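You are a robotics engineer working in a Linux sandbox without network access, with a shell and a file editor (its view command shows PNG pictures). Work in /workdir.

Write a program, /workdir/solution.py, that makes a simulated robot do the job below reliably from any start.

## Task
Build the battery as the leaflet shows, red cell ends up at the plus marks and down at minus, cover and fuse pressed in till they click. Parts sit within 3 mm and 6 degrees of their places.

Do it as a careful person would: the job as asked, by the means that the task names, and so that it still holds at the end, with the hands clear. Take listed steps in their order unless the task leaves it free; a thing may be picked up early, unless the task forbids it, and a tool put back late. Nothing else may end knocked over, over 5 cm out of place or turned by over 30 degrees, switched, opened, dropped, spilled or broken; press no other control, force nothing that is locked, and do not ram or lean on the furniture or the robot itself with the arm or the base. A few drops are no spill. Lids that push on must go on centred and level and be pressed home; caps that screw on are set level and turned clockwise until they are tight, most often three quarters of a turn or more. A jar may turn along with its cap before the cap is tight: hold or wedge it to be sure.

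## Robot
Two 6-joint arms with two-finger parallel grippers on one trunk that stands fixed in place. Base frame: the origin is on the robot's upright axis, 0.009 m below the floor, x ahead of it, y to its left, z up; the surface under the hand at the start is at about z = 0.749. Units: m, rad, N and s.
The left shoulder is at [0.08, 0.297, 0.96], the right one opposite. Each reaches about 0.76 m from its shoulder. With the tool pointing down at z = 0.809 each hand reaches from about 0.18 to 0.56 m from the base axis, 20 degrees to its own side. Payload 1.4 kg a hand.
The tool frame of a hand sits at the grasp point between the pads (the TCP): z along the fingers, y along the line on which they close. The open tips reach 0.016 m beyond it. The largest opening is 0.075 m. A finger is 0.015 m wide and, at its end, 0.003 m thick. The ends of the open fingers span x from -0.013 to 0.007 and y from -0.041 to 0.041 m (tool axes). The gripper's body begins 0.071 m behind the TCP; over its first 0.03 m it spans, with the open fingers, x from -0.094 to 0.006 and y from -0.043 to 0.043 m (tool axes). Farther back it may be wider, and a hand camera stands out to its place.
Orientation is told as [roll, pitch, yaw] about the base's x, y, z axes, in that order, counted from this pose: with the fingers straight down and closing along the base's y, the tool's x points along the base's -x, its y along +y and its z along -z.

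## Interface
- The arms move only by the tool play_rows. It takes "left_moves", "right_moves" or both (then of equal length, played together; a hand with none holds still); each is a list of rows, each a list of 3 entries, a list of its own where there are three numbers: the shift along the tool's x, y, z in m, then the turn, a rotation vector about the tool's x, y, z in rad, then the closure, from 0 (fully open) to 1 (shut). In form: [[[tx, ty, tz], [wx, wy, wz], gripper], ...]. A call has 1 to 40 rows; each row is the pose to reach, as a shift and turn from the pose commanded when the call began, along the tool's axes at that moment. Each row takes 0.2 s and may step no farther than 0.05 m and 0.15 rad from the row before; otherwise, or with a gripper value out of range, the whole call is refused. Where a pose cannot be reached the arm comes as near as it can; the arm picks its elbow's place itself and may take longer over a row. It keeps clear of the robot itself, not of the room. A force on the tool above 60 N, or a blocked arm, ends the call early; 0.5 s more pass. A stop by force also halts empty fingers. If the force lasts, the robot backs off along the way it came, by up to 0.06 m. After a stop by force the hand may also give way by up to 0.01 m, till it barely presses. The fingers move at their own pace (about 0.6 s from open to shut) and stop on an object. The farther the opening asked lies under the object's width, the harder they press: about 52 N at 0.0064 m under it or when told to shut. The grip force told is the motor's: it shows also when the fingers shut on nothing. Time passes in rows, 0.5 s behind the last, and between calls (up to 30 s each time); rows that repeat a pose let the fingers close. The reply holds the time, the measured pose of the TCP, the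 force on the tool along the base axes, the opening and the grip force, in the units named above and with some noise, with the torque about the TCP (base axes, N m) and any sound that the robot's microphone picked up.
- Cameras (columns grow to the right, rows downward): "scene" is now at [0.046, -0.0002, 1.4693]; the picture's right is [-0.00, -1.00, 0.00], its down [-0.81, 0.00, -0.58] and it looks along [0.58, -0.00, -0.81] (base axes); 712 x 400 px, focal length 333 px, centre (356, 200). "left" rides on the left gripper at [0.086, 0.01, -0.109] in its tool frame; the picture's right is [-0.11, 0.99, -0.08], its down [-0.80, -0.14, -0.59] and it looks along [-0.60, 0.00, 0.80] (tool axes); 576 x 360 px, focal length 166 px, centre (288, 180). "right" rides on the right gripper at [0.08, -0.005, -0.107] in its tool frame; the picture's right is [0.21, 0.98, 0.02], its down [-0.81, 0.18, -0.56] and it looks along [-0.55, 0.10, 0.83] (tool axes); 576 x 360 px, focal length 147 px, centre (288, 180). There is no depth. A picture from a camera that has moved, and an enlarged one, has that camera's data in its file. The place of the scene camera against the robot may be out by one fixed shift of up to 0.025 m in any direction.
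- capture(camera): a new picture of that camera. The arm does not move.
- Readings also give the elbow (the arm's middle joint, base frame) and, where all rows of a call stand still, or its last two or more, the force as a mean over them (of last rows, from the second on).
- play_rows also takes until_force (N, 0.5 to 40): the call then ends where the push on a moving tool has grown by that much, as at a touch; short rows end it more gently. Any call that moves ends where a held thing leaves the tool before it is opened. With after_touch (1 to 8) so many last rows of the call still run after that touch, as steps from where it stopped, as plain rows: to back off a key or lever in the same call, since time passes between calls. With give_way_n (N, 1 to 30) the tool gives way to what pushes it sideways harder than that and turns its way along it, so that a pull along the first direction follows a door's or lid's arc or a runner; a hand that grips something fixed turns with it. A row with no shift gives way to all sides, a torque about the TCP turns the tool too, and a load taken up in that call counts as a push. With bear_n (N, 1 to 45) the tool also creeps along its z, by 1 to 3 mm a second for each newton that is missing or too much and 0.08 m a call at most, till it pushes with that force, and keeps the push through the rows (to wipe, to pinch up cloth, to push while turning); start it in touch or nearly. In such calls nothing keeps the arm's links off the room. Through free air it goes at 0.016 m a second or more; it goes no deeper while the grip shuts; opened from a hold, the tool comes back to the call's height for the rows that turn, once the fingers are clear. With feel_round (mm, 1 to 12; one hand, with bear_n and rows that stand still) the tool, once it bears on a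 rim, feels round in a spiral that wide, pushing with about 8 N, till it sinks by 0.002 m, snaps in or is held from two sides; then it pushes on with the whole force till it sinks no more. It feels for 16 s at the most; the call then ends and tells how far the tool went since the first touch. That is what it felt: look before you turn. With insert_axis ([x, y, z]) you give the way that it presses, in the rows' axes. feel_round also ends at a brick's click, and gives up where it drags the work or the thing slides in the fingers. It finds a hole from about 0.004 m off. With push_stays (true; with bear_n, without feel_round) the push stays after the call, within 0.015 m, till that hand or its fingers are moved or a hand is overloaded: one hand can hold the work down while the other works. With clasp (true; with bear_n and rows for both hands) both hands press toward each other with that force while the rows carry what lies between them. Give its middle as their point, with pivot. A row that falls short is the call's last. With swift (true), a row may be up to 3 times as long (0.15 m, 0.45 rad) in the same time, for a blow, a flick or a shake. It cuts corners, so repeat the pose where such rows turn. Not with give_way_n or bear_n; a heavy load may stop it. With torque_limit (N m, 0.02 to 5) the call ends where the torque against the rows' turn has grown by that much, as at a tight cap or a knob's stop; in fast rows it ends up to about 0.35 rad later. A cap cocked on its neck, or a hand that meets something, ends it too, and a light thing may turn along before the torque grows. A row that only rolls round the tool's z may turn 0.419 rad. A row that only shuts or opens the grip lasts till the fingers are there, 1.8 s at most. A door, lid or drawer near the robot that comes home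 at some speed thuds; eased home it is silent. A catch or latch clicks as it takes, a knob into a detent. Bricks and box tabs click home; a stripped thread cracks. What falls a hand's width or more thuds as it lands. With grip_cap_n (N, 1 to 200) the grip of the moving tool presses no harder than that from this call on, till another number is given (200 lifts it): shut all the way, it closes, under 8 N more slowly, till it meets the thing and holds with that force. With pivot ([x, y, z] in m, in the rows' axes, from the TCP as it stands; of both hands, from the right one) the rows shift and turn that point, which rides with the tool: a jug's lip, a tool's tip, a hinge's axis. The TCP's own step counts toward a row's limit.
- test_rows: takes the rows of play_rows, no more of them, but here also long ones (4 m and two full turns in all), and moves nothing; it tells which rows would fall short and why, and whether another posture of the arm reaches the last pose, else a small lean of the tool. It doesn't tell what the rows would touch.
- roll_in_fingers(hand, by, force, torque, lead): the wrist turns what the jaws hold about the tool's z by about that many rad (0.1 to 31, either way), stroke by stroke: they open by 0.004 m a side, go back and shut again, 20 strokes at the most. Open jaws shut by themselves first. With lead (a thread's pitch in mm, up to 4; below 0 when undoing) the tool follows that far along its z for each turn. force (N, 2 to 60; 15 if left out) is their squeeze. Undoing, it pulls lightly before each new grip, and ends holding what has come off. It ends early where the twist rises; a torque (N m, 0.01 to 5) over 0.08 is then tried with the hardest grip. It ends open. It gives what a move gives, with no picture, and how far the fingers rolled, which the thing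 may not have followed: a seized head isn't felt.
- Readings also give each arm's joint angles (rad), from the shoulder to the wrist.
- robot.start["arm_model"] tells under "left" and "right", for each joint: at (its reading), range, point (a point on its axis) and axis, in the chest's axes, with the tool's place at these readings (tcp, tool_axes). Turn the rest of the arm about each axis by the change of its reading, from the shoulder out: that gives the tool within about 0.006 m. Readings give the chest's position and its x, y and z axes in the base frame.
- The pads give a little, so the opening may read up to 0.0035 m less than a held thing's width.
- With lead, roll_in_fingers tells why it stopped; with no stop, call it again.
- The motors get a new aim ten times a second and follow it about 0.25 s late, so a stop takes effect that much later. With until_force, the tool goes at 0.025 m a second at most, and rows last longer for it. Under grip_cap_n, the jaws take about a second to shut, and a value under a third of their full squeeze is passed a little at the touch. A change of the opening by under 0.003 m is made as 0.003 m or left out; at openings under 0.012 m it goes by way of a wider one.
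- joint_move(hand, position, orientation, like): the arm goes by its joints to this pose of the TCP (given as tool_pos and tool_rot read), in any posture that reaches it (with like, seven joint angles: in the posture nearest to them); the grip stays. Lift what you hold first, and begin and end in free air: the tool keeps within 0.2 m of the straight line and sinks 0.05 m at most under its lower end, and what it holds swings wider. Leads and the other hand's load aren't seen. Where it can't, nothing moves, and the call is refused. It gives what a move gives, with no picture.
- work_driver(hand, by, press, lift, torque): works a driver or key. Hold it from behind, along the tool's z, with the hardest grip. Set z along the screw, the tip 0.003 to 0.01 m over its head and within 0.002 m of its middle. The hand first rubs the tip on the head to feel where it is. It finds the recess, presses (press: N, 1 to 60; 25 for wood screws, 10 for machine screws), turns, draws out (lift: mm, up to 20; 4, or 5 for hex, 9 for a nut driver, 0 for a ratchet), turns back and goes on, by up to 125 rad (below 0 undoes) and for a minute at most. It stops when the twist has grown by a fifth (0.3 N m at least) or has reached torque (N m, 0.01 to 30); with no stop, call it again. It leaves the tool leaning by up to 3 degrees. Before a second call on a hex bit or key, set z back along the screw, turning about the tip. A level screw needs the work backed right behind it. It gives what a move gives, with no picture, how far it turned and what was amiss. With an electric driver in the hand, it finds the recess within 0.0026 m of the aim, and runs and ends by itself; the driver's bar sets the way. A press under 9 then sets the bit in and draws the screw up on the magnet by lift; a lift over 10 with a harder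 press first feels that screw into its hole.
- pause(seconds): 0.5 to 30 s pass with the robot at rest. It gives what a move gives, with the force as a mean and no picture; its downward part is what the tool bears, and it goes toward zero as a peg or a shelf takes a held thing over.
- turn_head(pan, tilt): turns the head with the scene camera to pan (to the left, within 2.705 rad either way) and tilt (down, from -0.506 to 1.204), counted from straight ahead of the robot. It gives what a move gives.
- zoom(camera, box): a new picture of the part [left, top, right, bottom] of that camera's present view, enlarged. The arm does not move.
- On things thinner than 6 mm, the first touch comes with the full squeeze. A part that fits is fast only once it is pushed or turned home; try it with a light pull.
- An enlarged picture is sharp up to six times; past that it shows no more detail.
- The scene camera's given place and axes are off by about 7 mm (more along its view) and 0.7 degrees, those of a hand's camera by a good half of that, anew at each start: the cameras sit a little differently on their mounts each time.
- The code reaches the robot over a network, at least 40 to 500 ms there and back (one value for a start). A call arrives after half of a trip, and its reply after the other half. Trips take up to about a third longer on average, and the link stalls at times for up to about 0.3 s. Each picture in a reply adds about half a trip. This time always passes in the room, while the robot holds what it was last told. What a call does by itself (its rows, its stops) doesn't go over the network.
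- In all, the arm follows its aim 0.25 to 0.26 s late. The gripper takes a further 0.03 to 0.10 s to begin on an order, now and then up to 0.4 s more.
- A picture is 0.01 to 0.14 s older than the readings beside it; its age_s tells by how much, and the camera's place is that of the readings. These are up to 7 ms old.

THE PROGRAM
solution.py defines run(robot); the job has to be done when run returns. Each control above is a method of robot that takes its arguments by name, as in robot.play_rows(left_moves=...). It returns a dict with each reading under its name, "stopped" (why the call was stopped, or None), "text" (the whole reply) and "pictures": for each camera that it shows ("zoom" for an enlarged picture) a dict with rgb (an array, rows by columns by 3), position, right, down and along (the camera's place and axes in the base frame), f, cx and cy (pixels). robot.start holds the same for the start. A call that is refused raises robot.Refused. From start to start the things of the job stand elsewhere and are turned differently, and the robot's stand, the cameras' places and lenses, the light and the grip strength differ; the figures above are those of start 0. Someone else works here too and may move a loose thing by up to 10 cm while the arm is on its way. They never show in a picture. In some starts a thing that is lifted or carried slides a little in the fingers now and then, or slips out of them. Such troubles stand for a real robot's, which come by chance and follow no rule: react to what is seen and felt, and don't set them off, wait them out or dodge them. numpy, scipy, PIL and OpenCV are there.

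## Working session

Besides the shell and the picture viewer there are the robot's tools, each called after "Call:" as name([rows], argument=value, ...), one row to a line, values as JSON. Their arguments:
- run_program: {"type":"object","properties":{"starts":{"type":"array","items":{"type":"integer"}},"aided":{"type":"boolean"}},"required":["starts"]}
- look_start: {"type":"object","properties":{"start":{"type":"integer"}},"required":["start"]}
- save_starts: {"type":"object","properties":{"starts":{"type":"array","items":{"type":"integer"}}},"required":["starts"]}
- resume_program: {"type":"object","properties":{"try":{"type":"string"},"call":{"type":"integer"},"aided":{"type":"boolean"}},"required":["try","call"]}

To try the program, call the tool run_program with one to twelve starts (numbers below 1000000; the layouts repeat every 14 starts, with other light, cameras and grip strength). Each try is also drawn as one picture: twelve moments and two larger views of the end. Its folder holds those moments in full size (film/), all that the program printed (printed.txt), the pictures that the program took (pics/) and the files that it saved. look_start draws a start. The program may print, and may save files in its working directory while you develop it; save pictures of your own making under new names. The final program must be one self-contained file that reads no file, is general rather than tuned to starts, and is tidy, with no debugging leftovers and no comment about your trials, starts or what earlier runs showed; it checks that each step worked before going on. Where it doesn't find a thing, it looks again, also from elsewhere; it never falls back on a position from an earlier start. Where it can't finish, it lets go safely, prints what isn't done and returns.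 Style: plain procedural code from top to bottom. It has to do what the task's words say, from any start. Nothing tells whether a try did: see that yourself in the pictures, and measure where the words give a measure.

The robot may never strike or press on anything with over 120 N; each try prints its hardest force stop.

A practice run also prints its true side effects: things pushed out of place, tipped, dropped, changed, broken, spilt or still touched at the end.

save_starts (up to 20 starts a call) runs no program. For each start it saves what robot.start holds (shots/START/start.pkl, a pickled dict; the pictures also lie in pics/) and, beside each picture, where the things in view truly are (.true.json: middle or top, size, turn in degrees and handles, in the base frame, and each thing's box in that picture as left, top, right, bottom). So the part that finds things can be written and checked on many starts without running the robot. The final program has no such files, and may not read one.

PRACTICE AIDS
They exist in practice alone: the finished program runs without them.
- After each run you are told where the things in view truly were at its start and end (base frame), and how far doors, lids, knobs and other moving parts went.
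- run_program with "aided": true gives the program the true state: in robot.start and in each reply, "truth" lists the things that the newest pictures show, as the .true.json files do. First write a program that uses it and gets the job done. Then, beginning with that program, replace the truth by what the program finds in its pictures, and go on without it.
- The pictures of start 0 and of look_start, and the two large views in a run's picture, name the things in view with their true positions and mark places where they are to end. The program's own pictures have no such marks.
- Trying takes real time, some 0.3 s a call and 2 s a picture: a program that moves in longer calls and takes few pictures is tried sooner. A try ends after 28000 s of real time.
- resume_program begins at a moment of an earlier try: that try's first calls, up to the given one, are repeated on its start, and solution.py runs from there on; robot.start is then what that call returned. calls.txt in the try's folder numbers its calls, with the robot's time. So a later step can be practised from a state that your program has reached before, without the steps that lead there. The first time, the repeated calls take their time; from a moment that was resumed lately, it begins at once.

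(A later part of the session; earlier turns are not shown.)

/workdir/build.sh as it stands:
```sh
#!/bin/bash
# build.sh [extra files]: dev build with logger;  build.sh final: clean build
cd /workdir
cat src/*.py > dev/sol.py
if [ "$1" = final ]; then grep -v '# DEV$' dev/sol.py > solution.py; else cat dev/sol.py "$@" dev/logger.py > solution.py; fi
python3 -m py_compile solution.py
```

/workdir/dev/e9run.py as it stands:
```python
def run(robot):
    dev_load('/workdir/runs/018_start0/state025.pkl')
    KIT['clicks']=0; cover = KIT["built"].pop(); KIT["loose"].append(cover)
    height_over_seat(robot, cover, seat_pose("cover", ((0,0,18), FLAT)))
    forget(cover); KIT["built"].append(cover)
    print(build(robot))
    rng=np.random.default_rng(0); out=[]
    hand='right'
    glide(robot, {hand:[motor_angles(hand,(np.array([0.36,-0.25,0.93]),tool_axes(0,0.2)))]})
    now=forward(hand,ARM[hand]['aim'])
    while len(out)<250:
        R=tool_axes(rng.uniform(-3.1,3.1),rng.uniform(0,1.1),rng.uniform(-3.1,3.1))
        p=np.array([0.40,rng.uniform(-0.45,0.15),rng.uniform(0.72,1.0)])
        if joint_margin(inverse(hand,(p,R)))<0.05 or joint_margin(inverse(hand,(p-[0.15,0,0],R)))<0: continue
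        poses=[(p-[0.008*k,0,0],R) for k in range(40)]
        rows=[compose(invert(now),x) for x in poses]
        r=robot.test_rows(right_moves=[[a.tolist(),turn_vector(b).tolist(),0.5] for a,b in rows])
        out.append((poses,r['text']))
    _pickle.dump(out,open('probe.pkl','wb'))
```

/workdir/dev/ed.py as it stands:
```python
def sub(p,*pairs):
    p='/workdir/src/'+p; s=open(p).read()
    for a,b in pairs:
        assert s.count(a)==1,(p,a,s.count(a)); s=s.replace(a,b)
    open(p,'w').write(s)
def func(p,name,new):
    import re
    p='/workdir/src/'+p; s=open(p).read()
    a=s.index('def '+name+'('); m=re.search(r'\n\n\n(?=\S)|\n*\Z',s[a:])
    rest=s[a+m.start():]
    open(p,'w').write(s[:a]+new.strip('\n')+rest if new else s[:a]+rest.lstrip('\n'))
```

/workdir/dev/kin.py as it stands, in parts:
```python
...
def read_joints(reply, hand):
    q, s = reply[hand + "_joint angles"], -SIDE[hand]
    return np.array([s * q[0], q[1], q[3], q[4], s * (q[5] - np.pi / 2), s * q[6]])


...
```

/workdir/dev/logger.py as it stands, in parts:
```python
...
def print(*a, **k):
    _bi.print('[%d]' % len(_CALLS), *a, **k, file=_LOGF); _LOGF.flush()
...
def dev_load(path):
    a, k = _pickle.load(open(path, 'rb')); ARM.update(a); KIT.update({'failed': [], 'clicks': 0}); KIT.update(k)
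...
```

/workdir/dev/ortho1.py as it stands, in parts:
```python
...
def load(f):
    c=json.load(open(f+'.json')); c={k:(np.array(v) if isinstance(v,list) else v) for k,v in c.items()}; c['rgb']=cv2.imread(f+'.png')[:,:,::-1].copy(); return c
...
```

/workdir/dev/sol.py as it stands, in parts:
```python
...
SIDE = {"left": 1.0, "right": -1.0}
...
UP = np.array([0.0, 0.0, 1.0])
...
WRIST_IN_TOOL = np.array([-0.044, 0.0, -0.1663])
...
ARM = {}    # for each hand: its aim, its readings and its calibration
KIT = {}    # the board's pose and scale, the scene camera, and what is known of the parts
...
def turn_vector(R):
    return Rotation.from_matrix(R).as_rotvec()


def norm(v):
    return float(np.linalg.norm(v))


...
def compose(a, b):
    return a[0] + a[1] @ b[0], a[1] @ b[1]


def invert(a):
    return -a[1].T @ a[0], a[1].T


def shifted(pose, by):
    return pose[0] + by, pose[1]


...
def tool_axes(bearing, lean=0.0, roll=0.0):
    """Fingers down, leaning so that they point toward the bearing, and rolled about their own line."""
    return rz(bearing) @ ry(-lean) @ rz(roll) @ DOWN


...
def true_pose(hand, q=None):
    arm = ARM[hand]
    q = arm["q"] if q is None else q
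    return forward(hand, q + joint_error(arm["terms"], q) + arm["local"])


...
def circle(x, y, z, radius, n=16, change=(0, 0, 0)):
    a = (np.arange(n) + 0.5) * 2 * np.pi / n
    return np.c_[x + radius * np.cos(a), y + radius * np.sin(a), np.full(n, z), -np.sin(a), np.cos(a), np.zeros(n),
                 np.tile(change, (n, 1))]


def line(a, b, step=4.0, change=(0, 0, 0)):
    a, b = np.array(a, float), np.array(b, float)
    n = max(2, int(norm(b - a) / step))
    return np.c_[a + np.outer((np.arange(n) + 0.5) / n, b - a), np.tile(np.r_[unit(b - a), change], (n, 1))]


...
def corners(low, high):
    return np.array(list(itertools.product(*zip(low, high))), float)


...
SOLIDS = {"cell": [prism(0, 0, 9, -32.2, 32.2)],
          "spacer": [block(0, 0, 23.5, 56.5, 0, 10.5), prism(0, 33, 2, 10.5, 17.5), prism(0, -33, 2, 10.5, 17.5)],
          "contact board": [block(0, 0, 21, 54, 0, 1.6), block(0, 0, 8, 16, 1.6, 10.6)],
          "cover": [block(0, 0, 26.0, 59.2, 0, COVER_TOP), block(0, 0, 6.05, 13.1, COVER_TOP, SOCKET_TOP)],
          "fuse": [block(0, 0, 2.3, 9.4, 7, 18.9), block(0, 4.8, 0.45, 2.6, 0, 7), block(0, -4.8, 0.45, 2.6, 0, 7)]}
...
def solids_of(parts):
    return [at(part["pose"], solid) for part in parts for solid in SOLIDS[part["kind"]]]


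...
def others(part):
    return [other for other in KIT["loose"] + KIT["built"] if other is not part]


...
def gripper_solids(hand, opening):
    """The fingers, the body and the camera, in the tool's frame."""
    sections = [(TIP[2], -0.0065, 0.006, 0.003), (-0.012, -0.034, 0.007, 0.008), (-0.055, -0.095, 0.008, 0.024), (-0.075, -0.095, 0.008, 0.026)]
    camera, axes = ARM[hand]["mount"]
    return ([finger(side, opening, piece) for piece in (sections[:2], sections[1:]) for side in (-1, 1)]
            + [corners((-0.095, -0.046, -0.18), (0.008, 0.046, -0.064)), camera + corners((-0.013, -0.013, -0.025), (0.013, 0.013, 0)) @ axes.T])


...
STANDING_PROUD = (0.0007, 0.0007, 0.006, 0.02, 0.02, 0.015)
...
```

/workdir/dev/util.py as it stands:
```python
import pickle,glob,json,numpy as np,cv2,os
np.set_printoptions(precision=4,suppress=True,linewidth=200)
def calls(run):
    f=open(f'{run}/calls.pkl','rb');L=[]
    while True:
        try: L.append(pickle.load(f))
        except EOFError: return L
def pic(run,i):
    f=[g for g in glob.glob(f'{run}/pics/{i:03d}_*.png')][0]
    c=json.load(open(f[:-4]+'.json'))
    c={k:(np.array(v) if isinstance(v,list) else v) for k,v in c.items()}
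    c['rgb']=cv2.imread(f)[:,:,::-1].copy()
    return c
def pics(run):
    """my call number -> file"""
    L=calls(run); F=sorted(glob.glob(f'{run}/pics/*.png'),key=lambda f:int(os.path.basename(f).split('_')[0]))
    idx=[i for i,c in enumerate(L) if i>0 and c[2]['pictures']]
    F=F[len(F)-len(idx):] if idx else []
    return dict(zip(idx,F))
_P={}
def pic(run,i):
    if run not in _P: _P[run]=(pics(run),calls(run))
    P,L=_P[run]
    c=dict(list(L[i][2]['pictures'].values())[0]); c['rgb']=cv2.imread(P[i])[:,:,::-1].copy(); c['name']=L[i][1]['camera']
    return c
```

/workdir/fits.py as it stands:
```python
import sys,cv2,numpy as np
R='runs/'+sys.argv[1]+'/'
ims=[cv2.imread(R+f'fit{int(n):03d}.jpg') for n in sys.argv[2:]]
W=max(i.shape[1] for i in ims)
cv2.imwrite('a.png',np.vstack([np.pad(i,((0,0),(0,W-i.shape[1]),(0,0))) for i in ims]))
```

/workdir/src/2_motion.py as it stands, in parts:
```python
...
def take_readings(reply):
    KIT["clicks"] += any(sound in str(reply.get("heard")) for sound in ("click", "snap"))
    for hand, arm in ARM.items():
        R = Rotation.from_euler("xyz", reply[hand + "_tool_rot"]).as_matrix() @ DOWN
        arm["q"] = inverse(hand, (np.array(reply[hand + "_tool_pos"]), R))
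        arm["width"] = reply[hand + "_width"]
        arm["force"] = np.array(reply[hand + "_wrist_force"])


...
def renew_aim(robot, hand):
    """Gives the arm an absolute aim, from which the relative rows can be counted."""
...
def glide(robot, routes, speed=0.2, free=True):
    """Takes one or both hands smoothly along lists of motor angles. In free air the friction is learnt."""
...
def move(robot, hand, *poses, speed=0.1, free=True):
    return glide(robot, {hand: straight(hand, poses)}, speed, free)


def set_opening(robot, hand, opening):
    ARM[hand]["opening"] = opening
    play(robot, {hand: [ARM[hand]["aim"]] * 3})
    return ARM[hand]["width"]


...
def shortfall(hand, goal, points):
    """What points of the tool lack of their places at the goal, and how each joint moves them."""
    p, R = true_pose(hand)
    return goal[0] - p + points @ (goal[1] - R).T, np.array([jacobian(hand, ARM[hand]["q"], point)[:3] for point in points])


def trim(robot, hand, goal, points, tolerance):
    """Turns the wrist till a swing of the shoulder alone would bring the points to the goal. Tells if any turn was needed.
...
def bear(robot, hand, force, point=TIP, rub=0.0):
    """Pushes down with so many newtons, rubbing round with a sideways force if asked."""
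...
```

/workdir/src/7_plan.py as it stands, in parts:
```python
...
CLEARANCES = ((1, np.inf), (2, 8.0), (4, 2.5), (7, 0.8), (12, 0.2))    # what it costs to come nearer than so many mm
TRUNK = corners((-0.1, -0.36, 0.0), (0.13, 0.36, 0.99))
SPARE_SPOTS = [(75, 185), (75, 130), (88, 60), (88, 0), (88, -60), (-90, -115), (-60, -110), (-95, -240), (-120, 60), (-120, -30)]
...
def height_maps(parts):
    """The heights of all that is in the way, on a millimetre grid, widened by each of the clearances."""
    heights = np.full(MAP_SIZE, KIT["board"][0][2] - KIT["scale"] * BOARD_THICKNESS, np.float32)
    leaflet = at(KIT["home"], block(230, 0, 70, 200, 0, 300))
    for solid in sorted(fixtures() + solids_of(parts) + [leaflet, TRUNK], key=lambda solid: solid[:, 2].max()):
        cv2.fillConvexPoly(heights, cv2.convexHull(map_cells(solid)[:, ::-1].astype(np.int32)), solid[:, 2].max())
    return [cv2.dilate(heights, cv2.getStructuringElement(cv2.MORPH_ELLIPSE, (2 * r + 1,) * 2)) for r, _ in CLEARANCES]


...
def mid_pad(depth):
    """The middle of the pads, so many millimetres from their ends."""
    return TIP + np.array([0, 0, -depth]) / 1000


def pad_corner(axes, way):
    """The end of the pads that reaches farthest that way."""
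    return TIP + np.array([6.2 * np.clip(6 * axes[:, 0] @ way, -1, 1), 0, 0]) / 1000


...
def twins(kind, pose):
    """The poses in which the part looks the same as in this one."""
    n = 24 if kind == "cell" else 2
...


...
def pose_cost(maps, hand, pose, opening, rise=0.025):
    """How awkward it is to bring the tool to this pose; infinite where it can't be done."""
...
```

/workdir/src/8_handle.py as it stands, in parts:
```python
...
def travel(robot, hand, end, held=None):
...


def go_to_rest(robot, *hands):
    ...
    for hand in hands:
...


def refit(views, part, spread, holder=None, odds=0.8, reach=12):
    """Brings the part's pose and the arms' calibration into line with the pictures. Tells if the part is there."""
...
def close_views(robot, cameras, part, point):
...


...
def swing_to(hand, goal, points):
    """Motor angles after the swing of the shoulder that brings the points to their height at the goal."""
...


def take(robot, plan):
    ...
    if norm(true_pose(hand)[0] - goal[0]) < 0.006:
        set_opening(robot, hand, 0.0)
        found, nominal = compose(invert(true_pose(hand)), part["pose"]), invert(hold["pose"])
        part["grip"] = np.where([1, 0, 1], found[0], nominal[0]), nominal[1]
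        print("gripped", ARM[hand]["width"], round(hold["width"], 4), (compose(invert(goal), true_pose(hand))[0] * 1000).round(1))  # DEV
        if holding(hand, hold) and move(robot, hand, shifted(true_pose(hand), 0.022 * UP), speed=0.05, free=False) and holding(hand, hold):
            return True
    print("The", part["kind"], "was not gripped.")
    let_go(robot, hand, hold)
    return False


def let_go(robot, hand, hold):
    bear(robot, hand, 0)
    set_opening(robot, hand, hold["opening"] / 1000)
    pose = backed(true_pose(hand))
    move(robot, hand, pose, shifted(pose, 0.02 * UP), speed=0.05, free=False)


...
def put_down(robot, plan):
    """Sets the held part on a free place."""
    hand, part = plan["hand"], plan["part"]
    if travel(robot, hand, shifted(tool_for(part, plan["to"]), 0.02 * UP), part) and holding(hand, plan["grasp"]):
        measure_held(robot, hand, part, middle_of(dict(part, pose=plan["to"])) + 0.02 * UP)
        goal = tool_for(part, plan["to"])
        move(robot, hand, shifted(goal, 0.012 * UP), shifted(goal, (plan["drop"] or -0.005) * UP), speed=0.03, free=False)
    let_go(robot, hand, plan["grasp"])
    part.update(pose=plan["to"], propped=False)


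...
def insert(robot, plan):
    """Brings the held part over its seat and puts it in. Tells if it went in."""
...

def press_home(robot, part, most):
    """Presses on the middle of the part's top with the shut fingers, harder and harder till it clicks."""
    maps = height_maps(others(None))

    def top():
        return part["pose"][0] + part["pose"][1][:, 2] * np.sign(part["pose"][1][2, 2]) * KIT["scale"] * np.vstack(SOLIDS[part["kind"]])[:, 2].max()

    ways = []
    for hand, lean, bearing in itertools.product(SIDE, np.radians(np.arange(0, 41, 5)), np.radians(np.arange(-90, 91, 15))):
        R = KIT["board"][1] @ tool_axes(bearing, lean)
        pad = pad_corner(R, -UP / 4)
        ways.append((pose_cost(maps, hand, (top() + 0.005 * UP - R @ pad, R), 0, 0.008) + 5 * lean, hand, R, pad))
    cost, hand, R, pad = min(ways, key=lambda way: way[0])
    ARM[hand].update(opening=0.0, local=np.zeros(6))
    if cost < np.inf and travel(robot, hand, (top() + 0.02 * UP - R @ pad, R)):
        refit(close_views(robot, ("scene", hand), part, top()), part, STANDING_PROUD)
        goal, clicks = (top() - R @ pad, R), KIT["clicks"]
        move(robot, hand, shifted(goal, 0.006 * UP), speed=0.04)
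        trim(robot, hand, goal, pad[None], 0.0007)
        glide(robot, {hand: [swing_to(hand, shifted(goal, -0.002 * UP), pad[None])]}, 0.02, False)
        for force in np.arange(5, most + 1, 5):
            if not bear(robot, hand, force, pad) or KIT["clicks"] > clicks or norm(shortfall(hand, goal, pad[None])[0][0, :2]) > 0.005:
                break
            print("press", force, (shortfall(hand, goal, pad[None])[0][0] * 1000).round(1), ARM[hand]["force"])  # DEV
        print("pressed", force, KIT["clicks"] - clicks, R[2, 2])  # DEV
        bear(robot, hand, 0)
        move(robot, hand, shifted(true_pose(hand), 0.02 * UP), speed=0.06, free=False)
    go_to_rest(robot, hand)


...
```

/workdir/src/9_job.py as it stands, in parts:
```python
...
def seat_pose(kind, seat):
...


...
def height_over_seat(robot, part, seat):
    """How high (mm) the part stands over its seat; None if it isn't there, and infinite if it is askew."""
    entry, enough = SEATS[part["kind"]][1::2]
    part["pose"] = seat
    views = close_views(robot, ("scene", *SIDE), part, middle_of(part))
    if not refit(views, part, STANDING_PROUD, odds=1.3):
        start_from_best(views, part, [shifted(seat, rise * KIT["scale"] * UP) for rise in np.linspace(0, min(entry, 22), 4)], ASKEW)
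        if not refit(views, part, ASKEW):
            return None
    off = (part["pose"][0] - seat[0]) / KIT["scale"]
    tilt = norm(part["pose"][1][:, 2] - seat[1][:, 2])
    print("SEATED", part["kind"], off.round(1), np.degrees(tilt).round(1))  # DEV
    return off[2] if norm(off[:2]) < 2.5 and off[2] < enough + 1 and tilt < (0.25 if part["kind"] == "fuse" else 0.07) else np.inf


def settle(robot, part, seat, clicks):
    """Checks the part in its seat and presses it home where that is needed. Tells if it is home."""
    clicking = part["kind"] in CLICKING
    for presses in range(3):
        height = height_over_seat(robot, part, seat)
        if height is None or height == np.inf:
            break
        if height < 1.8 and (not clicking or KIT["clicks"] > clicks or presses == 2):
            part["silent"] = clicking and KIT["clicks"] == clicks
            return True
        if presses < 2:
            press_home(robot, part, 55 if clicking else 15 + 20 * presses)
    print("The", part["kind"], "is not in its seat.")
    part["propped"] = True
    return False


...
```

```bash
cd /workdir && python3 fits.py 022_start0 52 55 71; cat > dev/x.py <<'E'
from replay import *
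L=calls('runs/022_start0')
for n in range(55,68):
    d=L[n][2]
    for h in ('left','right'):
        if d.get(h+'_width',1)<0.01: print(n,h,d[h+'_tool_pos'],d[h+'_tool_rot'],d[h+'_wrist_force'],d[h+'_torque'],d[h+'_joint angles'])
import collections,re
o=pickle.load(open('runs/022_start0/probe.pkl','rb'))
C=collections.Counter(re.sub(r'.*\(row \d+: ([^;]*);.*',r'\1',t.strip()) for p,t in o); print(C)
E
python3 dev/x.py
```

```text
56 left [0.317, 0.4381, 0.9943] [0.019, -0.63, -0.686] [0.1, -0.9, -1.0] [0.06, -0.02, 0.02] [-0.703, -0.047, 0.0, 1.843, 1.192, 0.958, -1.335]
56 right [0.4059, -0.0245, 0.9016] [0.012, -0.084, 0.658] [4.7, 3.6, 0.9] [-0.05, 0.04, 0.03] [0.667, 0.826, 0.0, 0.963, 1.269, 1.559, 0.009]
57 left [0.317, 0.4381, 0.9943] [0.019, -0.63, -0.686] [-0.9, -0.5, -1.1] [0.02, -0.03, 0.05] [-0.703, -0.047, 0.0, 1.843, 1.192, 0.958, -1.335]
57 right [0.4063, -0.0247, 0.8999] [0.014, -0.082, 0.658] [-1.9, -1.1, -1.8] [-0.07, 0.02, 0.01] [0.667, 0.827, 0.0, 0.969, 1.265, 1.559, 0.009]
58 left [0.317, 0.4381, 0.9943] [0.019, -0.63, -0.686] [0.9, 0.0, -2.3] [0.05, 0.01, 0.02] [-0.703, -0.047, 0.0, 1.843, 1.192, 0.958, -1.335]
58 right [0.4055, -0.0244, 0.8998] [0.021, -0.08, 0.656] [0.1, 0.3, 0.4] [-0.01, 0.0, 0.01] [0.665, 0.826, 0.0, 0.969, 1.265, 1.55, 0.009]
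59 left [0.317, 0.4381, 0.9943] [0.019, -0.63, -0.686] [1.4, -0.1, -1.6] [0.04, -0.03, 0.04] [-0.703, -0.047, 0.0, 1.843, 1.192, 0.958, -1.335]
59 right [0.4048, -0.0249, 0.8956] [0.019, -0.068, 0.658] [-1.6, -2.2, 1.3] [-0.01, 0.03, 0.04] [0.665, 0.838, 0.0, 0.969, 1.267, 1.553, 0.009]
60 left [0.317, 0.4381, 0.9943] [0.019, -0.63, -0.686] [0.3, 0.3, -1.0] [0.04, 0.01, 0.04] [-0.703, -0.047, 0.0, 1.843, 1.192, 0.958, -1.335]
60 right [0.405, -0.0251, 0.8956] [0.019, -0.068, 0.656] [-3.3, -2.5, 2.1] [-0.01, -0.04, -0.01] [0.665, 0.838, 0.0, 0.967, 1.267, 1.553, 0.009]
61 left [0.317, 0.4381, 0.9943] [0.019, -0.63, -0.686] [0.7, -0.9, -1.1] [0.08, 0.02, 0.03] [-0.703, -0.047, 0.0, 1.843, 1.192, 0.958, -1.335]
61 right [0.4047, -0.0248, 0.8948] [0.017, -0.068, 0.658] [-1.8, -1.0, 5.9] [-0.01, -0.02, -0.04] [0.667, 0.838, 0.0, 0.969, 1.267, 1.553, 0.009]
62 left [0.317, 0.4381, 0.9943] [0.019, -0.63, -0.686] [0.1, -1.5, -2.2] [0.03, -0.02, 0.05] [-0.703, -0.047, 0.0, 1.843, 1.192, 0.958, -1.335]
62 right [0.4047, -0.0252, 0.8945] [0.018, -0.066, 0.658] [-0.4, 0.7, 11.1] [0.01, 0.02, 0.01] [0.665, 0.84, 0.0, 0.97, 1.265, 1.553, 0.009]
63 left [0.317, 0.4381, 0.9943] [0.019, -0.63, -0.686] [0.0, 0.3, -1.1] [0.05, -0.01, 0.05] [-0.703, -0.047, 0.0, 1.843, 1.192, 0.958, -1.335]
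63 right [0.4028, -0.0262, 0.893] [0.019, -0.056, 0.658] [-1.2, 0.6, 18.8] [-0.02, -0.05, -0.03] [0.665, 0.841, 0.0, 0.972, 1.272, 1.552, 0.009]
64 left [0.317, 0.4381, 0.9943] [0.019, -0.63, -0.686] [0.6, -0.9, -1.4] [0.0, -0.02, 0.05] [-0.703, -0.047, 0.0, 1.843, 1.192, 0.958, -1.335]
64 right [0.4015, -0.025, 0.8911] [0.026, -0.052, 0.658] [-1.0, 0.4, 22.0] [0.02, -0.1, 0.01] [0.667, 0.843, 0.0, 0.976, 1.269, 1.545, 0.009]
65 left [0.317, 0.4381, 0.9943] [0.019, -0.63, -0.686] [0.5, -0.6, -1.6] [0.05, -0.02, 0.05] [-0.703, -0.047, 0.0, 1.843, 1.192, 0.958, -1.335]
65 right [0.3984, -0.022, 0.8881] [0.046, -0.047, 0.66] [-0.7, 0.1, 27.7] [0.06, -0.02, 0.02] [0.67, 0.848, 0.0, 0.979, 1.265, 1.525, 0.009]
66 left [0.317, 0.4381, 0.9943] [0.019, -0.63, -0.686] [0.0, -0.3, -1.8] [0.03, -0.03, 0.01] [-0.703, -0.047, 0.0, 1.843, 1.192, 0.958, -1.335]
66 right [0.3992, -0.0211, 0.893] [0.051, -0.058, 0.66] [-0.6, 1.6, 5.2] [0.01, -0.01, 0.03] [0.668, 0.841, 0.0, 0.974, 1.269, 1.52, 0.009]
67 left [0.317, 0.4381, 0.9943] [0.019, -0.63, -0.686] [0.3, -1.0, -1.6] [0.05, 0.03, 0.01] [-0.703, -0.047, 0.0, 1.843, 1.192, 0.958, -1.335]
67 right [0.3998, -0.0209, 0.9167] [0.051, -0.062, 0.66] [-2.2, -1.6, -1.4] [0.05, -0.02, -0.01] [0.668, 0.843, 0.0, 0.874, 1.361, 1.52, 0.009]
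Counter({"the arm would meet the robot's body": 192, 'every row is in reach': 33, 'joint 6 at its end (1 is at the shoulder)': 13, 'joint 4 at its end (1 is at the shoulder)': 10, 'joint 4, 6 at its end (1 is at the shoulder)': 1, "the arm can't take that pose from this posture": 1})
```

View /workdir/a.png

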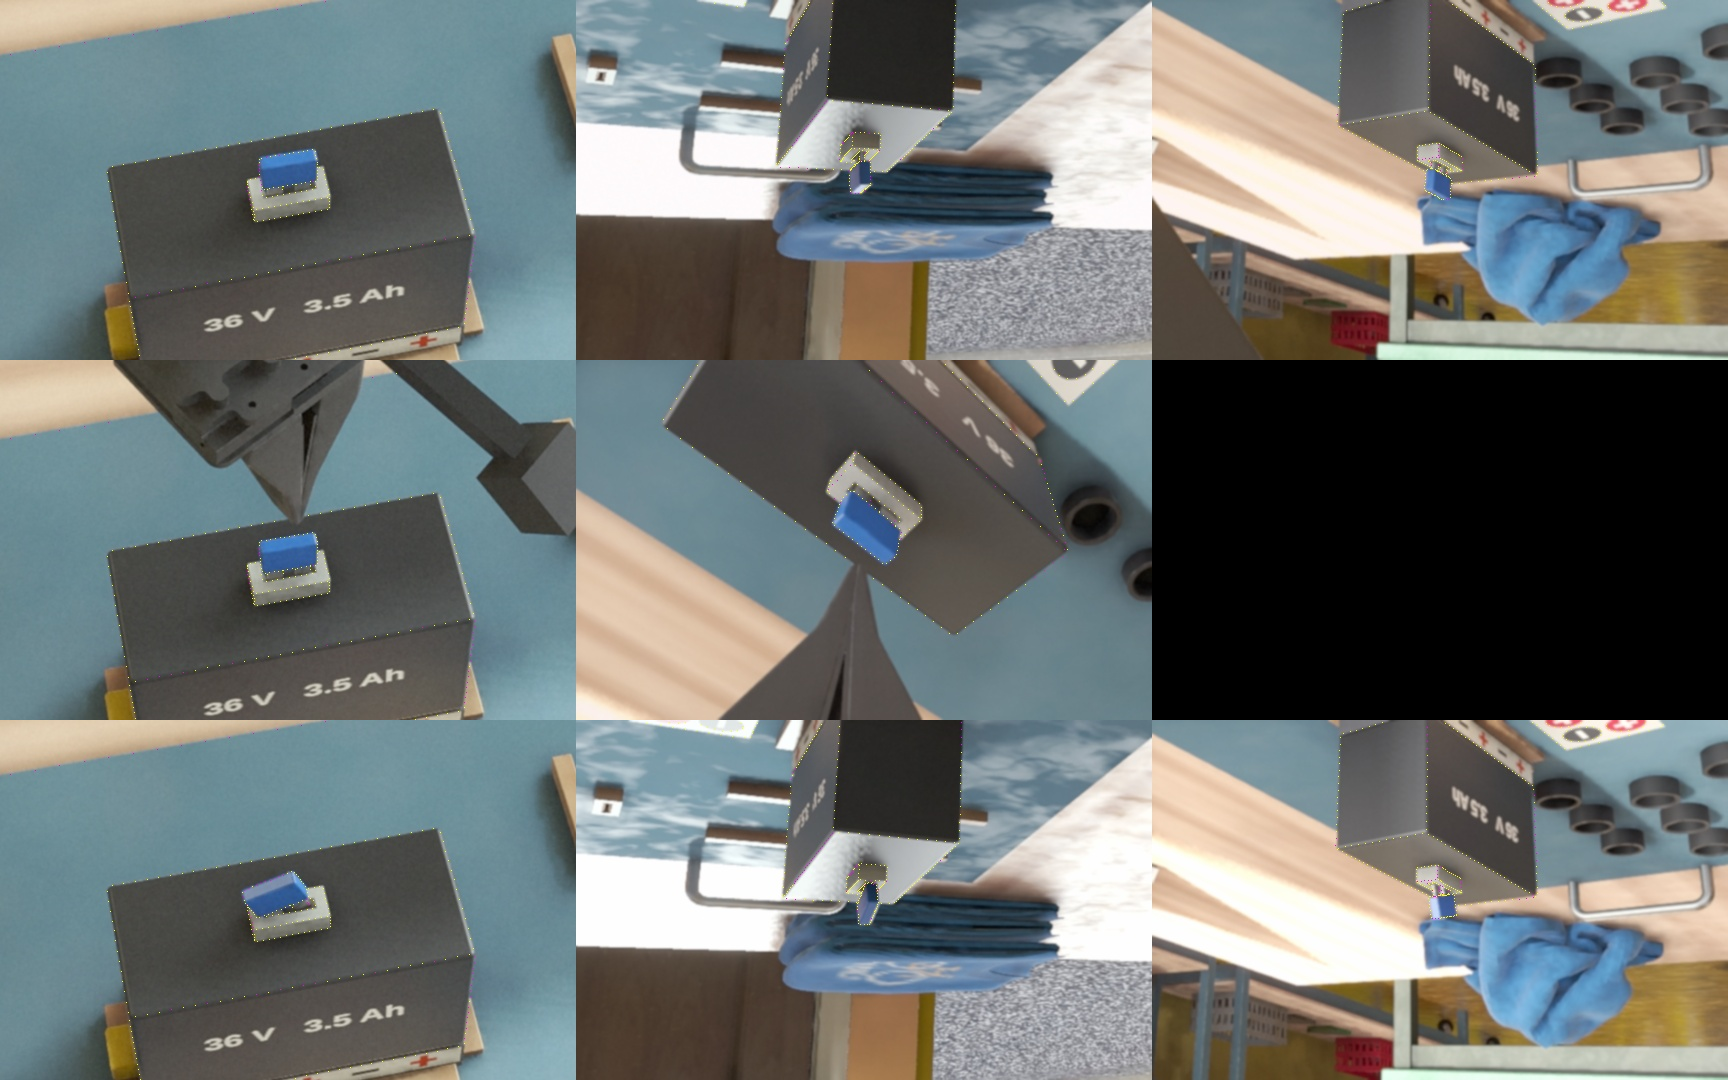

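```bash
cd /workdir && cat > dev/t_keep.py <<'E'
from replay import *
import re
a,k=pickle.load(open('runs/018_start0/state025.pkl','rb'));ARM.update(a);KIT.update(k)
o=pickle.load(open('runs/022_start0/probe.pkl','rb'))
S=gripper_solids('right',0.0375); names=['tip','tip','fin','fin','body','cam']
V=np.vstack(S); N=sum([[n]*len(s) for n,s in zip(names,S)],[])
rows=[];free=[]
for poses,t in o:
    m=re.search(r'\(row (\d+): the arm would meet',t)
    if not m:
        m=re.search(r'\(row (\d+):',t); n=int(m.group(1))-2 if m else 39
        if n>=0: free.append(poses[n])
        continue
    n=int(m.group(1))-1
    p,R=poses[n]; p=p+[0.004,0,0]
    P=p+V@R.T; i=P[:,0].argmin(); w=p+R@WRIST_IN_TOOL
    rows.append((P[i],N[i],n,w,p,R))
pickle.dump((rows,free),open('dev/keep.pkl','wb'))
im=np.full((700,1700,3),255,np.uint8)
col={'tip':(0,0,255),'fin':(0,160,0),'body':(255,0,0),'cam':(0,0,0)}
for P,n,k,w,p,R in rows:
    cv2.circle(im,(int((P[1]+0.6)*1000),int(P[0]*1600)+100),3,col[n],-1 if k else 1)
    if P[1]>-0.2: cv2.circle(im,(int(950+(P[2]-0.65)*1200),int(P[0]*1600)+100),3,col[n],-1 if k else 1)
for x in np.arange(0,0.4,0.05):
    cv2.line(im,(0,int(x*1600)+100),(1700,int(x*1600)+100),(200,200,200)); cv2.putText(im,'%.2f'%x,(0,int(x*1600)+100),0,.5,(0,0,0))
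for y in np.arange(-0.5,0.31,0.1): cv2.putText(im,'%.1f'%y,(int((y+0.6)*1000)-10,20),0,.5,(0,0,0))
for z in np.arange(0.7,1.25,0.1): cv2.putText(im,'%.1f'%z,(int(950+(z-.65)*1200)-10,20),0,.5,(0,0,0))
cv2.imwrite('a.png',im)
E
python3 dev/t_keep.py
```

```text
(no output)
```

View /workdir/a.png

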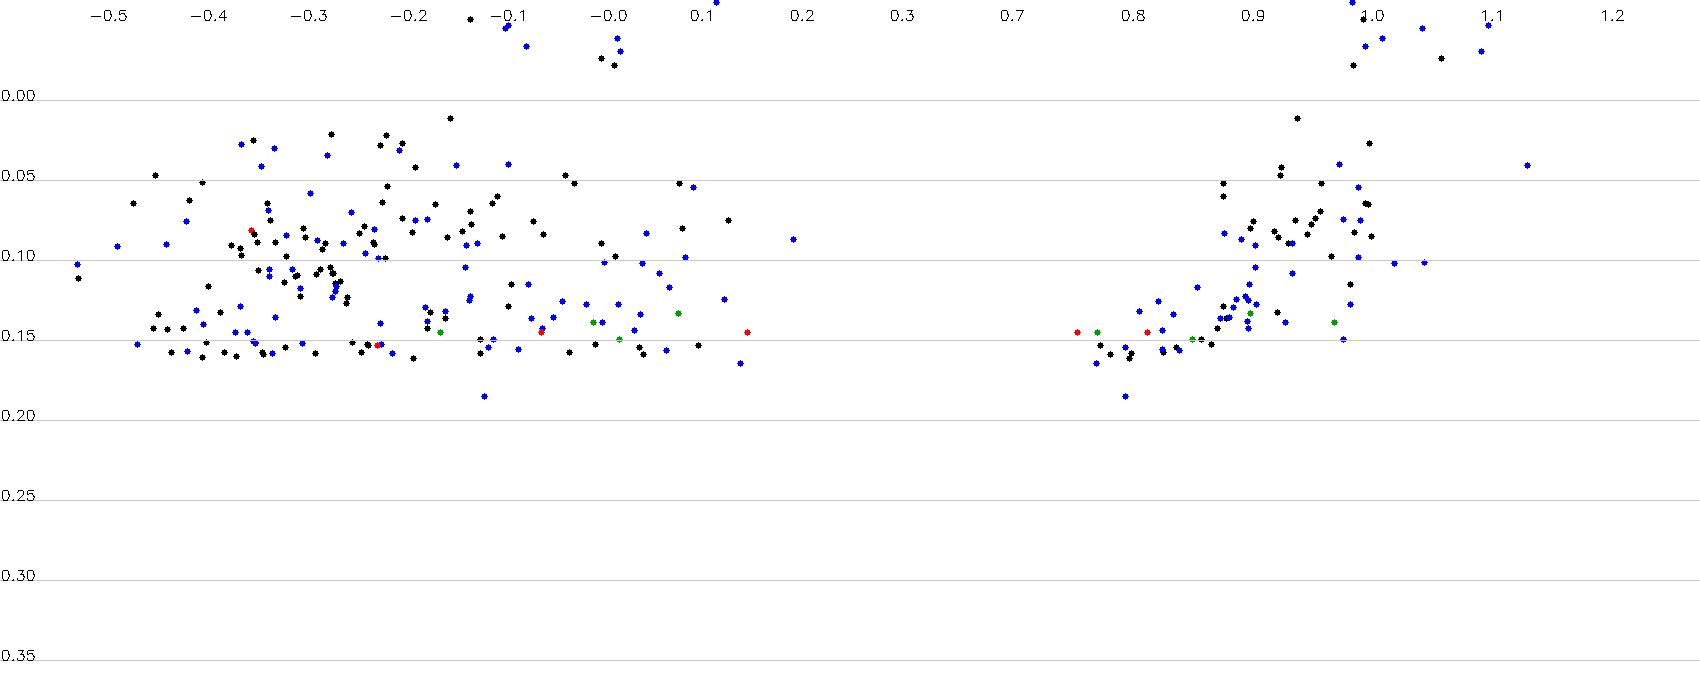

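```bash
cd /workdir && python3 - <<'E'
import sys; sys.path.insert(0,'dev')
from ed import *
sub('7_plan.py',('TRUNK = corners((-0.1, -0.36, 0.0), (0.13, 0.36, 0.99))','TRUNK = [corners((-0.1, -0.6, 0.0), (0.165, 0.6, 0.88)), corners((-0.1, -0.4, 0.0), (0.135, 0.4, 0.99))]'),
 ('solids_of(parts) + [leaflet, TRUNK]','solids_of(parts) + [leaflet] + TRUNK'))
func('8_handle.py','press_home','''
def top_of(part):
    axis = part["pose"][1][:, 2]
    return part["pose"][0] + axis * np.sign(axis[2]) * KIT["scale"] * np.vstack(SOLIDS[part["kind"]])[:, 2].max()


def press_home(robot, part, most, pinch):
    """Presses the part down, harder and harder till it clicks: pinched from above, or under the shut fingers."""
    maps, opening, ways = height_maps(others(None)), 34 if pinch else 0, []
    for hand, lean, bearing in itertools.product(SIDE, range(0, 41, 5), [0] if pinch else range(-90, 91, 15)):
        R = KIT["board"][1] @ tool_axes(*np.radians([bearing, lean]))
        pad = mid_pad(5.5) if pinch else pad_corner(R, -UP / 4)
        ways.append((pose_cost(maps, hand, (top_of(part) + 0.005 * UP - R @ pad, R), opening, 0.012) + lean / 12, hand, R, pad))
    cost, hand, R, pad = min(ways, key=lambda way: way[0])
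    ARM[hand].update(opening=opening / 1000, local=np.zeros(6))
    if cost < np.inf and travel(robot, hand, (top_of(part) + 0.02 * UP - R @ pad, R)):
        refit(close_views(robot, ("scene", hand), part, top_of(part)), part, STANDING_PROUD)
        goal, clicks = (top_of(part) - R @ pad, R), KIT["clicks"]
        move(robot, hand, shifted(goal, 0.006 * UP), speed=0.04)
        trim(robot, hand, goal, pad[None], 0.0007)
        glide(robot, {hand: [swing_to(hand, shifted(goal, -0.002 * UP), pad[None])]}, 0.02, False)
        set_opening(robot, hand, 0.0)
        start = true_pose(hand)
        point = compose(invert(start), part["pose"])[0] if pinch else pad
        for force in range(5, most + 1, 5):
            if not bear(robot, hand, force, point) or KIT["clicks"] > clicks or norm(shortfall(hand, start, point[None])[0][0, :2]) > 0.007:
                break
            print("press", force, (shortfall(hand, start, point[None])[0][0] * 1000).round(1), ARM[hand]["force"], ARM[hand]["width"])  # DEV
        print("pressed", force, KIT["clicks"] - clicks, R[2, 2])  # DEV
        let_go(robot, hand, opening)
    go_to_rest(robot, hand)
''')
sub('8_handle.py',('''def let_go(robot, hand, hold):
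    bear(robot, hand, 0)
    set_opening(robot, hand, hold["opening"] / 1000)''','''def let_go(robot, hand, opening):
    """Stops pushing, opens the fingers to so many millimetres, and draws them back."""
    bear(robot, hand, 0)
    set_opening(robot, hand, opening / 1000)'''),
('    let_go(robot, hand, hold)\n','    let_go(robot, hand, hold["opening"])\n'),
('    let_go(robot, hand, plan["grasp"])\n','    let_go(robot, hand, plan["grasp"]["opening"])\n'))
sub('9_job.py',('let_go(robot, hand, plan["grasp"])','let_go(robot, hand, plan["grasp"]["opening"])'),
('(0.25 if part["kind"] == "fuse" else 0.07)','(0.5 if part["kind"] == "fuse" else 0.07)'),
('for presses in range(3):','for presses in range(4):'),('or presses == 2)','or presses == 3)'),
('''        if presses < 2:
            press_home(robot, part, 55 if clicking else 15 + 20 * presses)''','''        if presses < 3:
            press_home(robot, part, (55 if clicking else 15) + 15 * min(presses, 1), part["kind"] == "fuse" and height > 2)'''))
E
cat > dev/e9run.py <<'E'

def run(robot):
    dev_load('/workdir/runs/022_start0/state071.pkl')
    part=KIT["loose"][0]; seat=seat_pose("fuse",None)
    seat=min(twins("fuse",seat),key=lambda s:norm(turn_vector(s[1].T@part["pose"][1])))
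    print(settle(robot, part, seat, KIT["clicks"]))
E
./build.sh dev/e9run.py
```

```text
(no output)
```

Call:
resume_program(try="022_start0", call=761)

```text
start 0: the program ran to its end; ended at 1272 s after 25 calls; force stops 0; side effects: pack board was pushed out of place; picture: runs/023_start0/film.png
truly, at the start (base frame, m): battery cell middle [0.455, 0.061, 0.795], turned -118.0 degrees; battery cell middle [0.459, 0.144, 0.795], turned 114.0 degrees; battery cell middle [0.44, 0.176, 0.795], turned 150.0 degrees; battery cell middle [0.445, 0.28, 0.795], turned -72.0 degrees; battery cell middle [0.497, 0.063, 0.795], turned 76.0 degrees; battery cell middle [0.485, 0.19, 0.795], turned 96.0 degrees; battery cell middle [0.496, 0.226, 0.795], turned -162.0 degrees; battery cell middle [0.558, 0.103, 0.795], turned 46.0 degrees; battery cell middle [0.53, 0.146, 0.795], turned -35.0 degrees; battery cell middle [0.579, 0.21, 0.795], turned -20.0 degrees; cell spacer middle [0.608, -0.187, 0.779], turned 86.0 degrees; contact board middle [0.688, -0.174, 0.776], turned 103.0 degrees; battery cover middle [0.673, 0.205, 0.802], turned 95.0 degrees; blade fuse middle [0.501, -0.153, 0.764], turned -149.0 degrees; blue t-shirt middle [0.507, 0.489, 0.781], its own corners (two of the hem, then the upper outer ends) [[0.431, 0.472, 0.751], [0.501, 0.491, 0.751], [0.57, 0.395, 0.75], [0.444, 0.557, 0.75]], the middle of its top edge [0.594, 0.475, 0.754], 20% lying open; battery base middle [0.593, 0.003, 0.775], turned -83.0 degrees
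truly, at the end (base frame, m): battery cover middle [0.404, -0.023, 0.821], turned 97.0 degrees; blade fuse middle [0.404, -0.022, 0.865], turned 97.0 degrees; blue t-shirt middle [0.507, 0.489, 0.781], its own corners (two of the hem, then the upper outer ends) [[0.431, 0.472, 0.751], [0.501, 0.491, 0.751], [0.57, 0.395, 0.75], [0.444, 0.557, 0.75]], the middle of its top edge [0.594, 0.475, 0.754], 20% lying open; folded blue t-shirt middle [0.614, -0.471, 0.801], turned -83.0 degrees; folded blue t-shirt middle [0.615, -0.47, 0.78], turned -82.0 degrees; folded blue t-shirt middle [0.62, -0.477, 0.759], turned -85.0 degrees
real s 50 cpu 2
```

```bash
cd /workdir && grep -v "glide\|trim\|slid" runs/023_start0/log.txt | cut -c1-125
```

```text
[3] fit fuse s12/45 s187/235 l35/48 l208/253 r24/52 r246/290 moved [0.1 2.4 3. ] [-5.9  1.2  2.5] [-3.  3.  2. -2. -8. -6.]
[3] guesses [0.51 0.49 0.49 0.33]
[3] fit fuse s39/49 s184/232 l34/46 l201/250 r52/65 r249/293 moved [-0.1 -0.2  4.8] [-19.6   3.    1. ] [-3.  3.  3. -3. -8. 
[3] SEATED fuse [-0.1 -0.2  4.6] 19.7
[6] fit fuse s36/36 s129/159 r51/56 r127/159 moved [-1.2 -0.2  2.1] [-1.3  1.6 -0.3] [-2. -2. -0.  4. -5. -3.]
[13] press 5 [-0.7  0.8 -0.4] [-0.4 -1.5  6.5] 0.0187
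[14] press 10 [-1.   1.3 -0. ] [0.6 0.7 7.4] 0.0187
[15] press 15 [-0.7  1.3  0.7] [-0.7 -0.8 10.6] 0.0187
[16] press 20 [-0.7  1.4  1.5] [-0.8  0.7 16.9] 0.0187
[17] press 25 [-0.7  1.5  3.4] [-2.3 -2.5 23.1] 0.0187
[18] TEXT heard: snap
[18] pressed 30 1 -0.9961946980917455
[25] fit fuse s44/44 s189/232 l43/45 l208/246 r45/47 r241/281 moved [-0.4 -0.1  1.4] [-4.1  1.8  0.1] [-2.  3.  2. -3. -6. -3
[25] SEATED fuse [-0.4 -0.1  1.4] 4.5
[25] True
```

```bash
cd /workdir && python3 - <<'E'
import sys; sys.path.insert(0,'dev')
from ed import *
sub('8_handle.py',('''            if not bear(robot, hand, force, point) or KIT["clicks"] > clicks or norm(shortfall(hand, start, point[None])[0][0, :2]) > 0.007:
                break
''','''            if force > most or not bear(robot, hand, force, point) or norm(shortfall(hand, start, point[None])[0][0, :2]) > 0.007:
                break
            if KIT["clicks"] > clicks:
                most = min(most, max(force + 10, 35))
'''),("harder and harder till it clicks:","harder and harder till a little past its click:"))
E
./build.sh dev/e9run.py
```

```text
(no output)
```

Call:
resume_program(try="022_start0", call=761)

```text
start 0: the program ran to its end; ended at 1274 s after 26 calls; force stops 0; side effects: pack board was pushed out of place; picture: runs/024_start0/film.png
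truly, at the start (base frame, m): battery cell middle [0.455, 0.061, 0.795], turned -118.0 degrees; battery cell middle [0.459, 0.144, 0.795], turned 114.0 degrees; battery cell middle [0.44, 0.176, 0.795], turned 150.0 degrees; battery cell middle [0.445, 0.28, 0.795], turned -72.0 degrees; battery cell middle [0.497, 0.063, 0.795], turned 76.0 degrees; battery cell middle [0.485, 0.19, 0.795], turned 96.0 degrees; battery cell middle [0.496, 0.226, 0.795], turned -162.0 degrees; battery cell middle [0.558, 0.103, 0.795], turned 46.0 degrees; battery cell middle [0.53, 0.146, 0.795], turned -35.0 degrees; battery cell middle [0.579, 0.21, 0.795], turned -20.0 degrees; cell spacer middle [0.608, -0.187, 0.779], turned 86.0 degrees; contact board middle [0.688, -0.174, 0.776], turned 103.0 degrees; battery cover middle [0.673, 0.205, 0.802], turned 95.0 degrees; blade fuse middle [0.501, -0.153, 0.764], turned -149.0 degrees; blue t-shirt middle [0.507, 0.489, 0.781], its own corners (two of the hem, then the upper outer ends) [[0.431, 0.472, 0.751], [0.501, 0.491, 0.751], [0.57, 0.395, 0.75], [0.444, 0.557, 0.75]], the middle of its top edge [0.594, 0.475, 0.754], 20% lying open; battery base middle [0.593, 0.003, 0.775], turned -83.0 degrees
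truly, at the end (base frame, m): battery cover middle [0.404, -0.023, 0.821], turned 97.0 degrees; blade fuse middle [0.404, -0.022, 0.865], turned 97.0 degrees; blue t-shirt middle [0.507, 0.489, 0.781], its own corners (two of the hem, then the upper outer ends) [[0.431, 0.472, 0.751], [0.501, 0.491, 0.751], [0.57, 0.395, 0.75], [0.444, 0.557, 0.75]], the middle of its top edge [0.594, 0.475, 0.754], 20% lying open; folded blue t-shirt middle [0.614, -0.471, 0.801], turned -83.0 degrees; folded blue t-shirt middle [0.615, -0.47, 0.78], turned -82.0 degrees; folded blue t-shirt middle [0.62, -0.477, 0.759], turned -85.0 degrees
real s 53 cpu 2
```

```bash
cd /workdir && grep -v "glide\|trim\|slid" runs/024_start0/log.txt | cut -c1-125 | tail -n +8
```

```text
[14] press 15 [-0.2  1.2  1.5] [-2.7 -1.6 11.3] 0.0187
[15] press 20 [-0.2  1.3  2. ] [ 2.   0.8 20.6] 0.0187
[16] press 25 [0.7 1.8 3.8] [ 1.5  0.8 24. ] 0.0187
[17] TEXT heard: snap
[17] press 30 [0.8 2.6 8.2] [-0.2 -0.3 24.7] 0.0187
[18] press 35 [ 2.2  2.6 12.9] [ 1.2 -1.2 31.5] 0.0187
[19] press 40 [ 2.2  3.1 14. ] [-2.  -3.2 36.1] 0.0187
[19] pressed 45 1 -0.9961946980917455
[26] fit fuse s44/44 s190/232 l37/45 l202/246 r45/47 r248/287 moved [-0.4 -0.   1.3] [-3.7  1.9  0.5] [-2.  3.  2. -3. -6. -3
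[26] SEATED fuse [-0.4 -0.   1.3] 4.1
[26] True
```

```bash
cd /workdir && cp src/8_handle.py dev/8_handle_pinch.bak && python3 - <<'E'
import sys; sys.path.insert(0,'dev')
from ed import *
sub('8_handle.py',('34 if pinch else 0, []','34 if pinch else 9, []'),
('itertools.product(SIDE, range(0, 41, 5), [0] if pinch else range(-90, 91, 15))','itertools.product(SIDE, (0, 2, 4, 7, 10, 15, 20, 30), range(-90, 91, 15) if part["kind"] == "cell" else [0])'),
('lean / 12','lean / 2'),('opening, 0.012)','opening, 0.003)'),
('        set_opening(robot, hand, 0.0)\n        start','        if pinch:\n            set_opening(robot, hand, 0.0)\n        start'))
E
cat > dev/e9run.py <<'E'

_ph=press_home
def press_home(robot, part, most, pinch): _ph(robot, part, most, False)
def run(robot):
    dev_load('/workdir/runs/022_start0/state071.pkl')
    for hand in SIDE:
        take_readings(robot.start); renew_aim(robot, hand)
    part=KIT["loose"][0]; seat=seat_pose("fuse",None)
    seat=min(twins("fuse",seat),key=lambda s:norm(turn_vector(s[1].T@part["pose"][1])))
    print(settle(robot, part, seat, KIT["clicks"]))
E
./build.sh dev/e9run.py
```

```text
(no output)
```

Call:
resume_program(try="022_start0", call=761)

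```text
start 0: the program ran to its end; ended at 1268 s after 24 calls; force stops 0; side effects: pack board was pushed out of place; picture: runs/025_start0/film.png
truly, at the start (base frame, m): battery cell middle [0.455, 0.061, 0.795], turned -118.0 degrees; battery cell middle [0.459, 0.144, 0.795], turned 114.0 degrees; battery cell middle [0.44, 0.176, 0.795], turned 150.0 degrees; battery cell middle [0.445, 0.28, 0.795], turned -72.0 degrees; battery cell middle [0.497, 0.063, 0.795], turned 76.0 degrees; battery cell middle [0.485, 0.19, 0.795], turned 96.0 degrees; battery cell middle [0.496, 0.226, 0.795], turned -162.0 degrees; battery cell middle [0.558, 0.103, 0.795], turned 46.0 degrees; battery cell middle [0.53, 0.146, 0.795], turned -35.0 degrees; battery cell middle [0.579, 0.21, 0.795], turned -20.0 degrees; cell spacer middle [0.608, -0.187, 0.779], turned 86.0 degrees; contact board middle [0.688, -0.174, 0.776], turned 103.0 degrees; battery cover middle [0.673, 0.205, 0.802], turned 95.0 degrees; blade fuse middle [0.501, -0.153, 0.764], turned -149.0 degrees; blue t-shirt middle [0.507, 0.489, 0.781], its own corners (two of the hem, then the upper outer ends) [[0.431, 0.472, 0.751], [0.501, 0.491, 0.751], [0.57, 0.395, 0.75], [0.444, 0.557, 0.75]], the middle of its top edge [0.594, 0.475, 0.754], 20% lying open; battery base middle [0.593, 0.003, 0.775], turned -83.0 degrees
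truly, at the end (base frame, m): battery cover middle [0.404, -0.023, 0.821], turned 97.0 degrees; blade fuse middle [0.404, -0.023, 0.864], turned 98.0 degrees; blue t-shirt middle [0.507, 0.489, 0.781], its own corners (two of the hem, then the upper outer ends) [[0.431, 0.472, 0.751], [0.501, 0.491, 0.751], [0.57, 0.395, 0.75], [0.444, 0.557, 0.75]], the middle of its top edge [0.594, 0.475, 0.754], 20% lying open; folded blue t-shirt middle [0.614, -0.471, 0.801], turned -83.0 degrees; folded blue t-shirt middle [0.615, -0.47, 0.78], turned -82.0 degrees; folded blue t-shirt middle [0.62, -0.477, 0.759], turned -85.0 degrees
real s 57 cpu 2
```

Call:
resume_program(try="022_start0", call=742)

```text
start 0: the program ran to its end; ended at 1242 s after 28 calls; force stops 0; side effects: pack board was pushed out of place; picture: runs/026_start0/film.png
truly, at the start (base frame, m): battery cell middle [0.455, 0.061, 0.795], turned -118.0 degrees; battery cell middle [0.459, 0.144, 0.795], turned 114.0 degrees; battery cell middle [0.44, 0.176, 0.795], turned 150.0 degrees; battery cell middle [0.445, 0.28, 0.795], turned -72.0 degrees; battery cell middle [0.497, 0.063, 0.795], turned 76.0 degrees; battery cell middle [0.485, 0.19, 0.795], turned 96.0 degrees; battery cell middle [0.496, 0.226, 0.795], turned -162.0 degrees; battery cell middle [0.558, 0.103, 0.795], turned 46.0 degrees; battery cell middle [0.53, 0.146, 0.795], turned -35.0 degrees; battery cell middle [0.579, 0.21, 0.795], turned -20.0 degrees; cell spacer middle [0.608, -0.187, 0.779], turned 86.0 degrees; contact board middle [0.688, -0.174, 0.776], turned 103.0 degrees; battery cover middle [0.673, 0.205, 0.802], turned 95.0 degrees; blade fuse middle [0.501, -0.153, 0.764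], turned -149.0 degrees; blue t-shirt middle [0.507, 0.489, 0.781], its own corners (two of the hem, then the upper outer ends) [[0.431, 0.472, 0.751], [0.501, 0.491, 0.751], [0.57, 0.395, 0.75], [0.444, 0.557, 0.75]], the middle of its top edge [0.594, 0.475, 0.754], 20% lying open; battery base middle [0.593, 0.003, 0.775], turned -83.0 degrees
truly, at the end (base frame, m): battery cover middle [0.404, -0.023, 0.821], turned 97.0 degrees; blade fuse middle [0.404, -0.023, 0.864], turned 96.0 degrees; blue t-shirt middle [0.507, 0.489, 0.781], its own corners (two of the hem, then the upper outer ends) [[0.431, 0.472, 0.751], [0.501, 0.491, 0.751], [0.57, 0.395, 0.75], [0.444, 0.557, 0.75]], the middle of its top edge [0.594, 0.475, 0.754], 20% lying open; folded blue t-shirt middle [0.614, -0.471, 0.801], turned -83.0 degrees; folded blue t-shirt middle [0.615, -0.47, 0.78], turned -82.0 degrees; folded blue t-shirt middle [0.62, -0.477, 0.759], turned -85.0 degrees
real s 57 cpu 2
```

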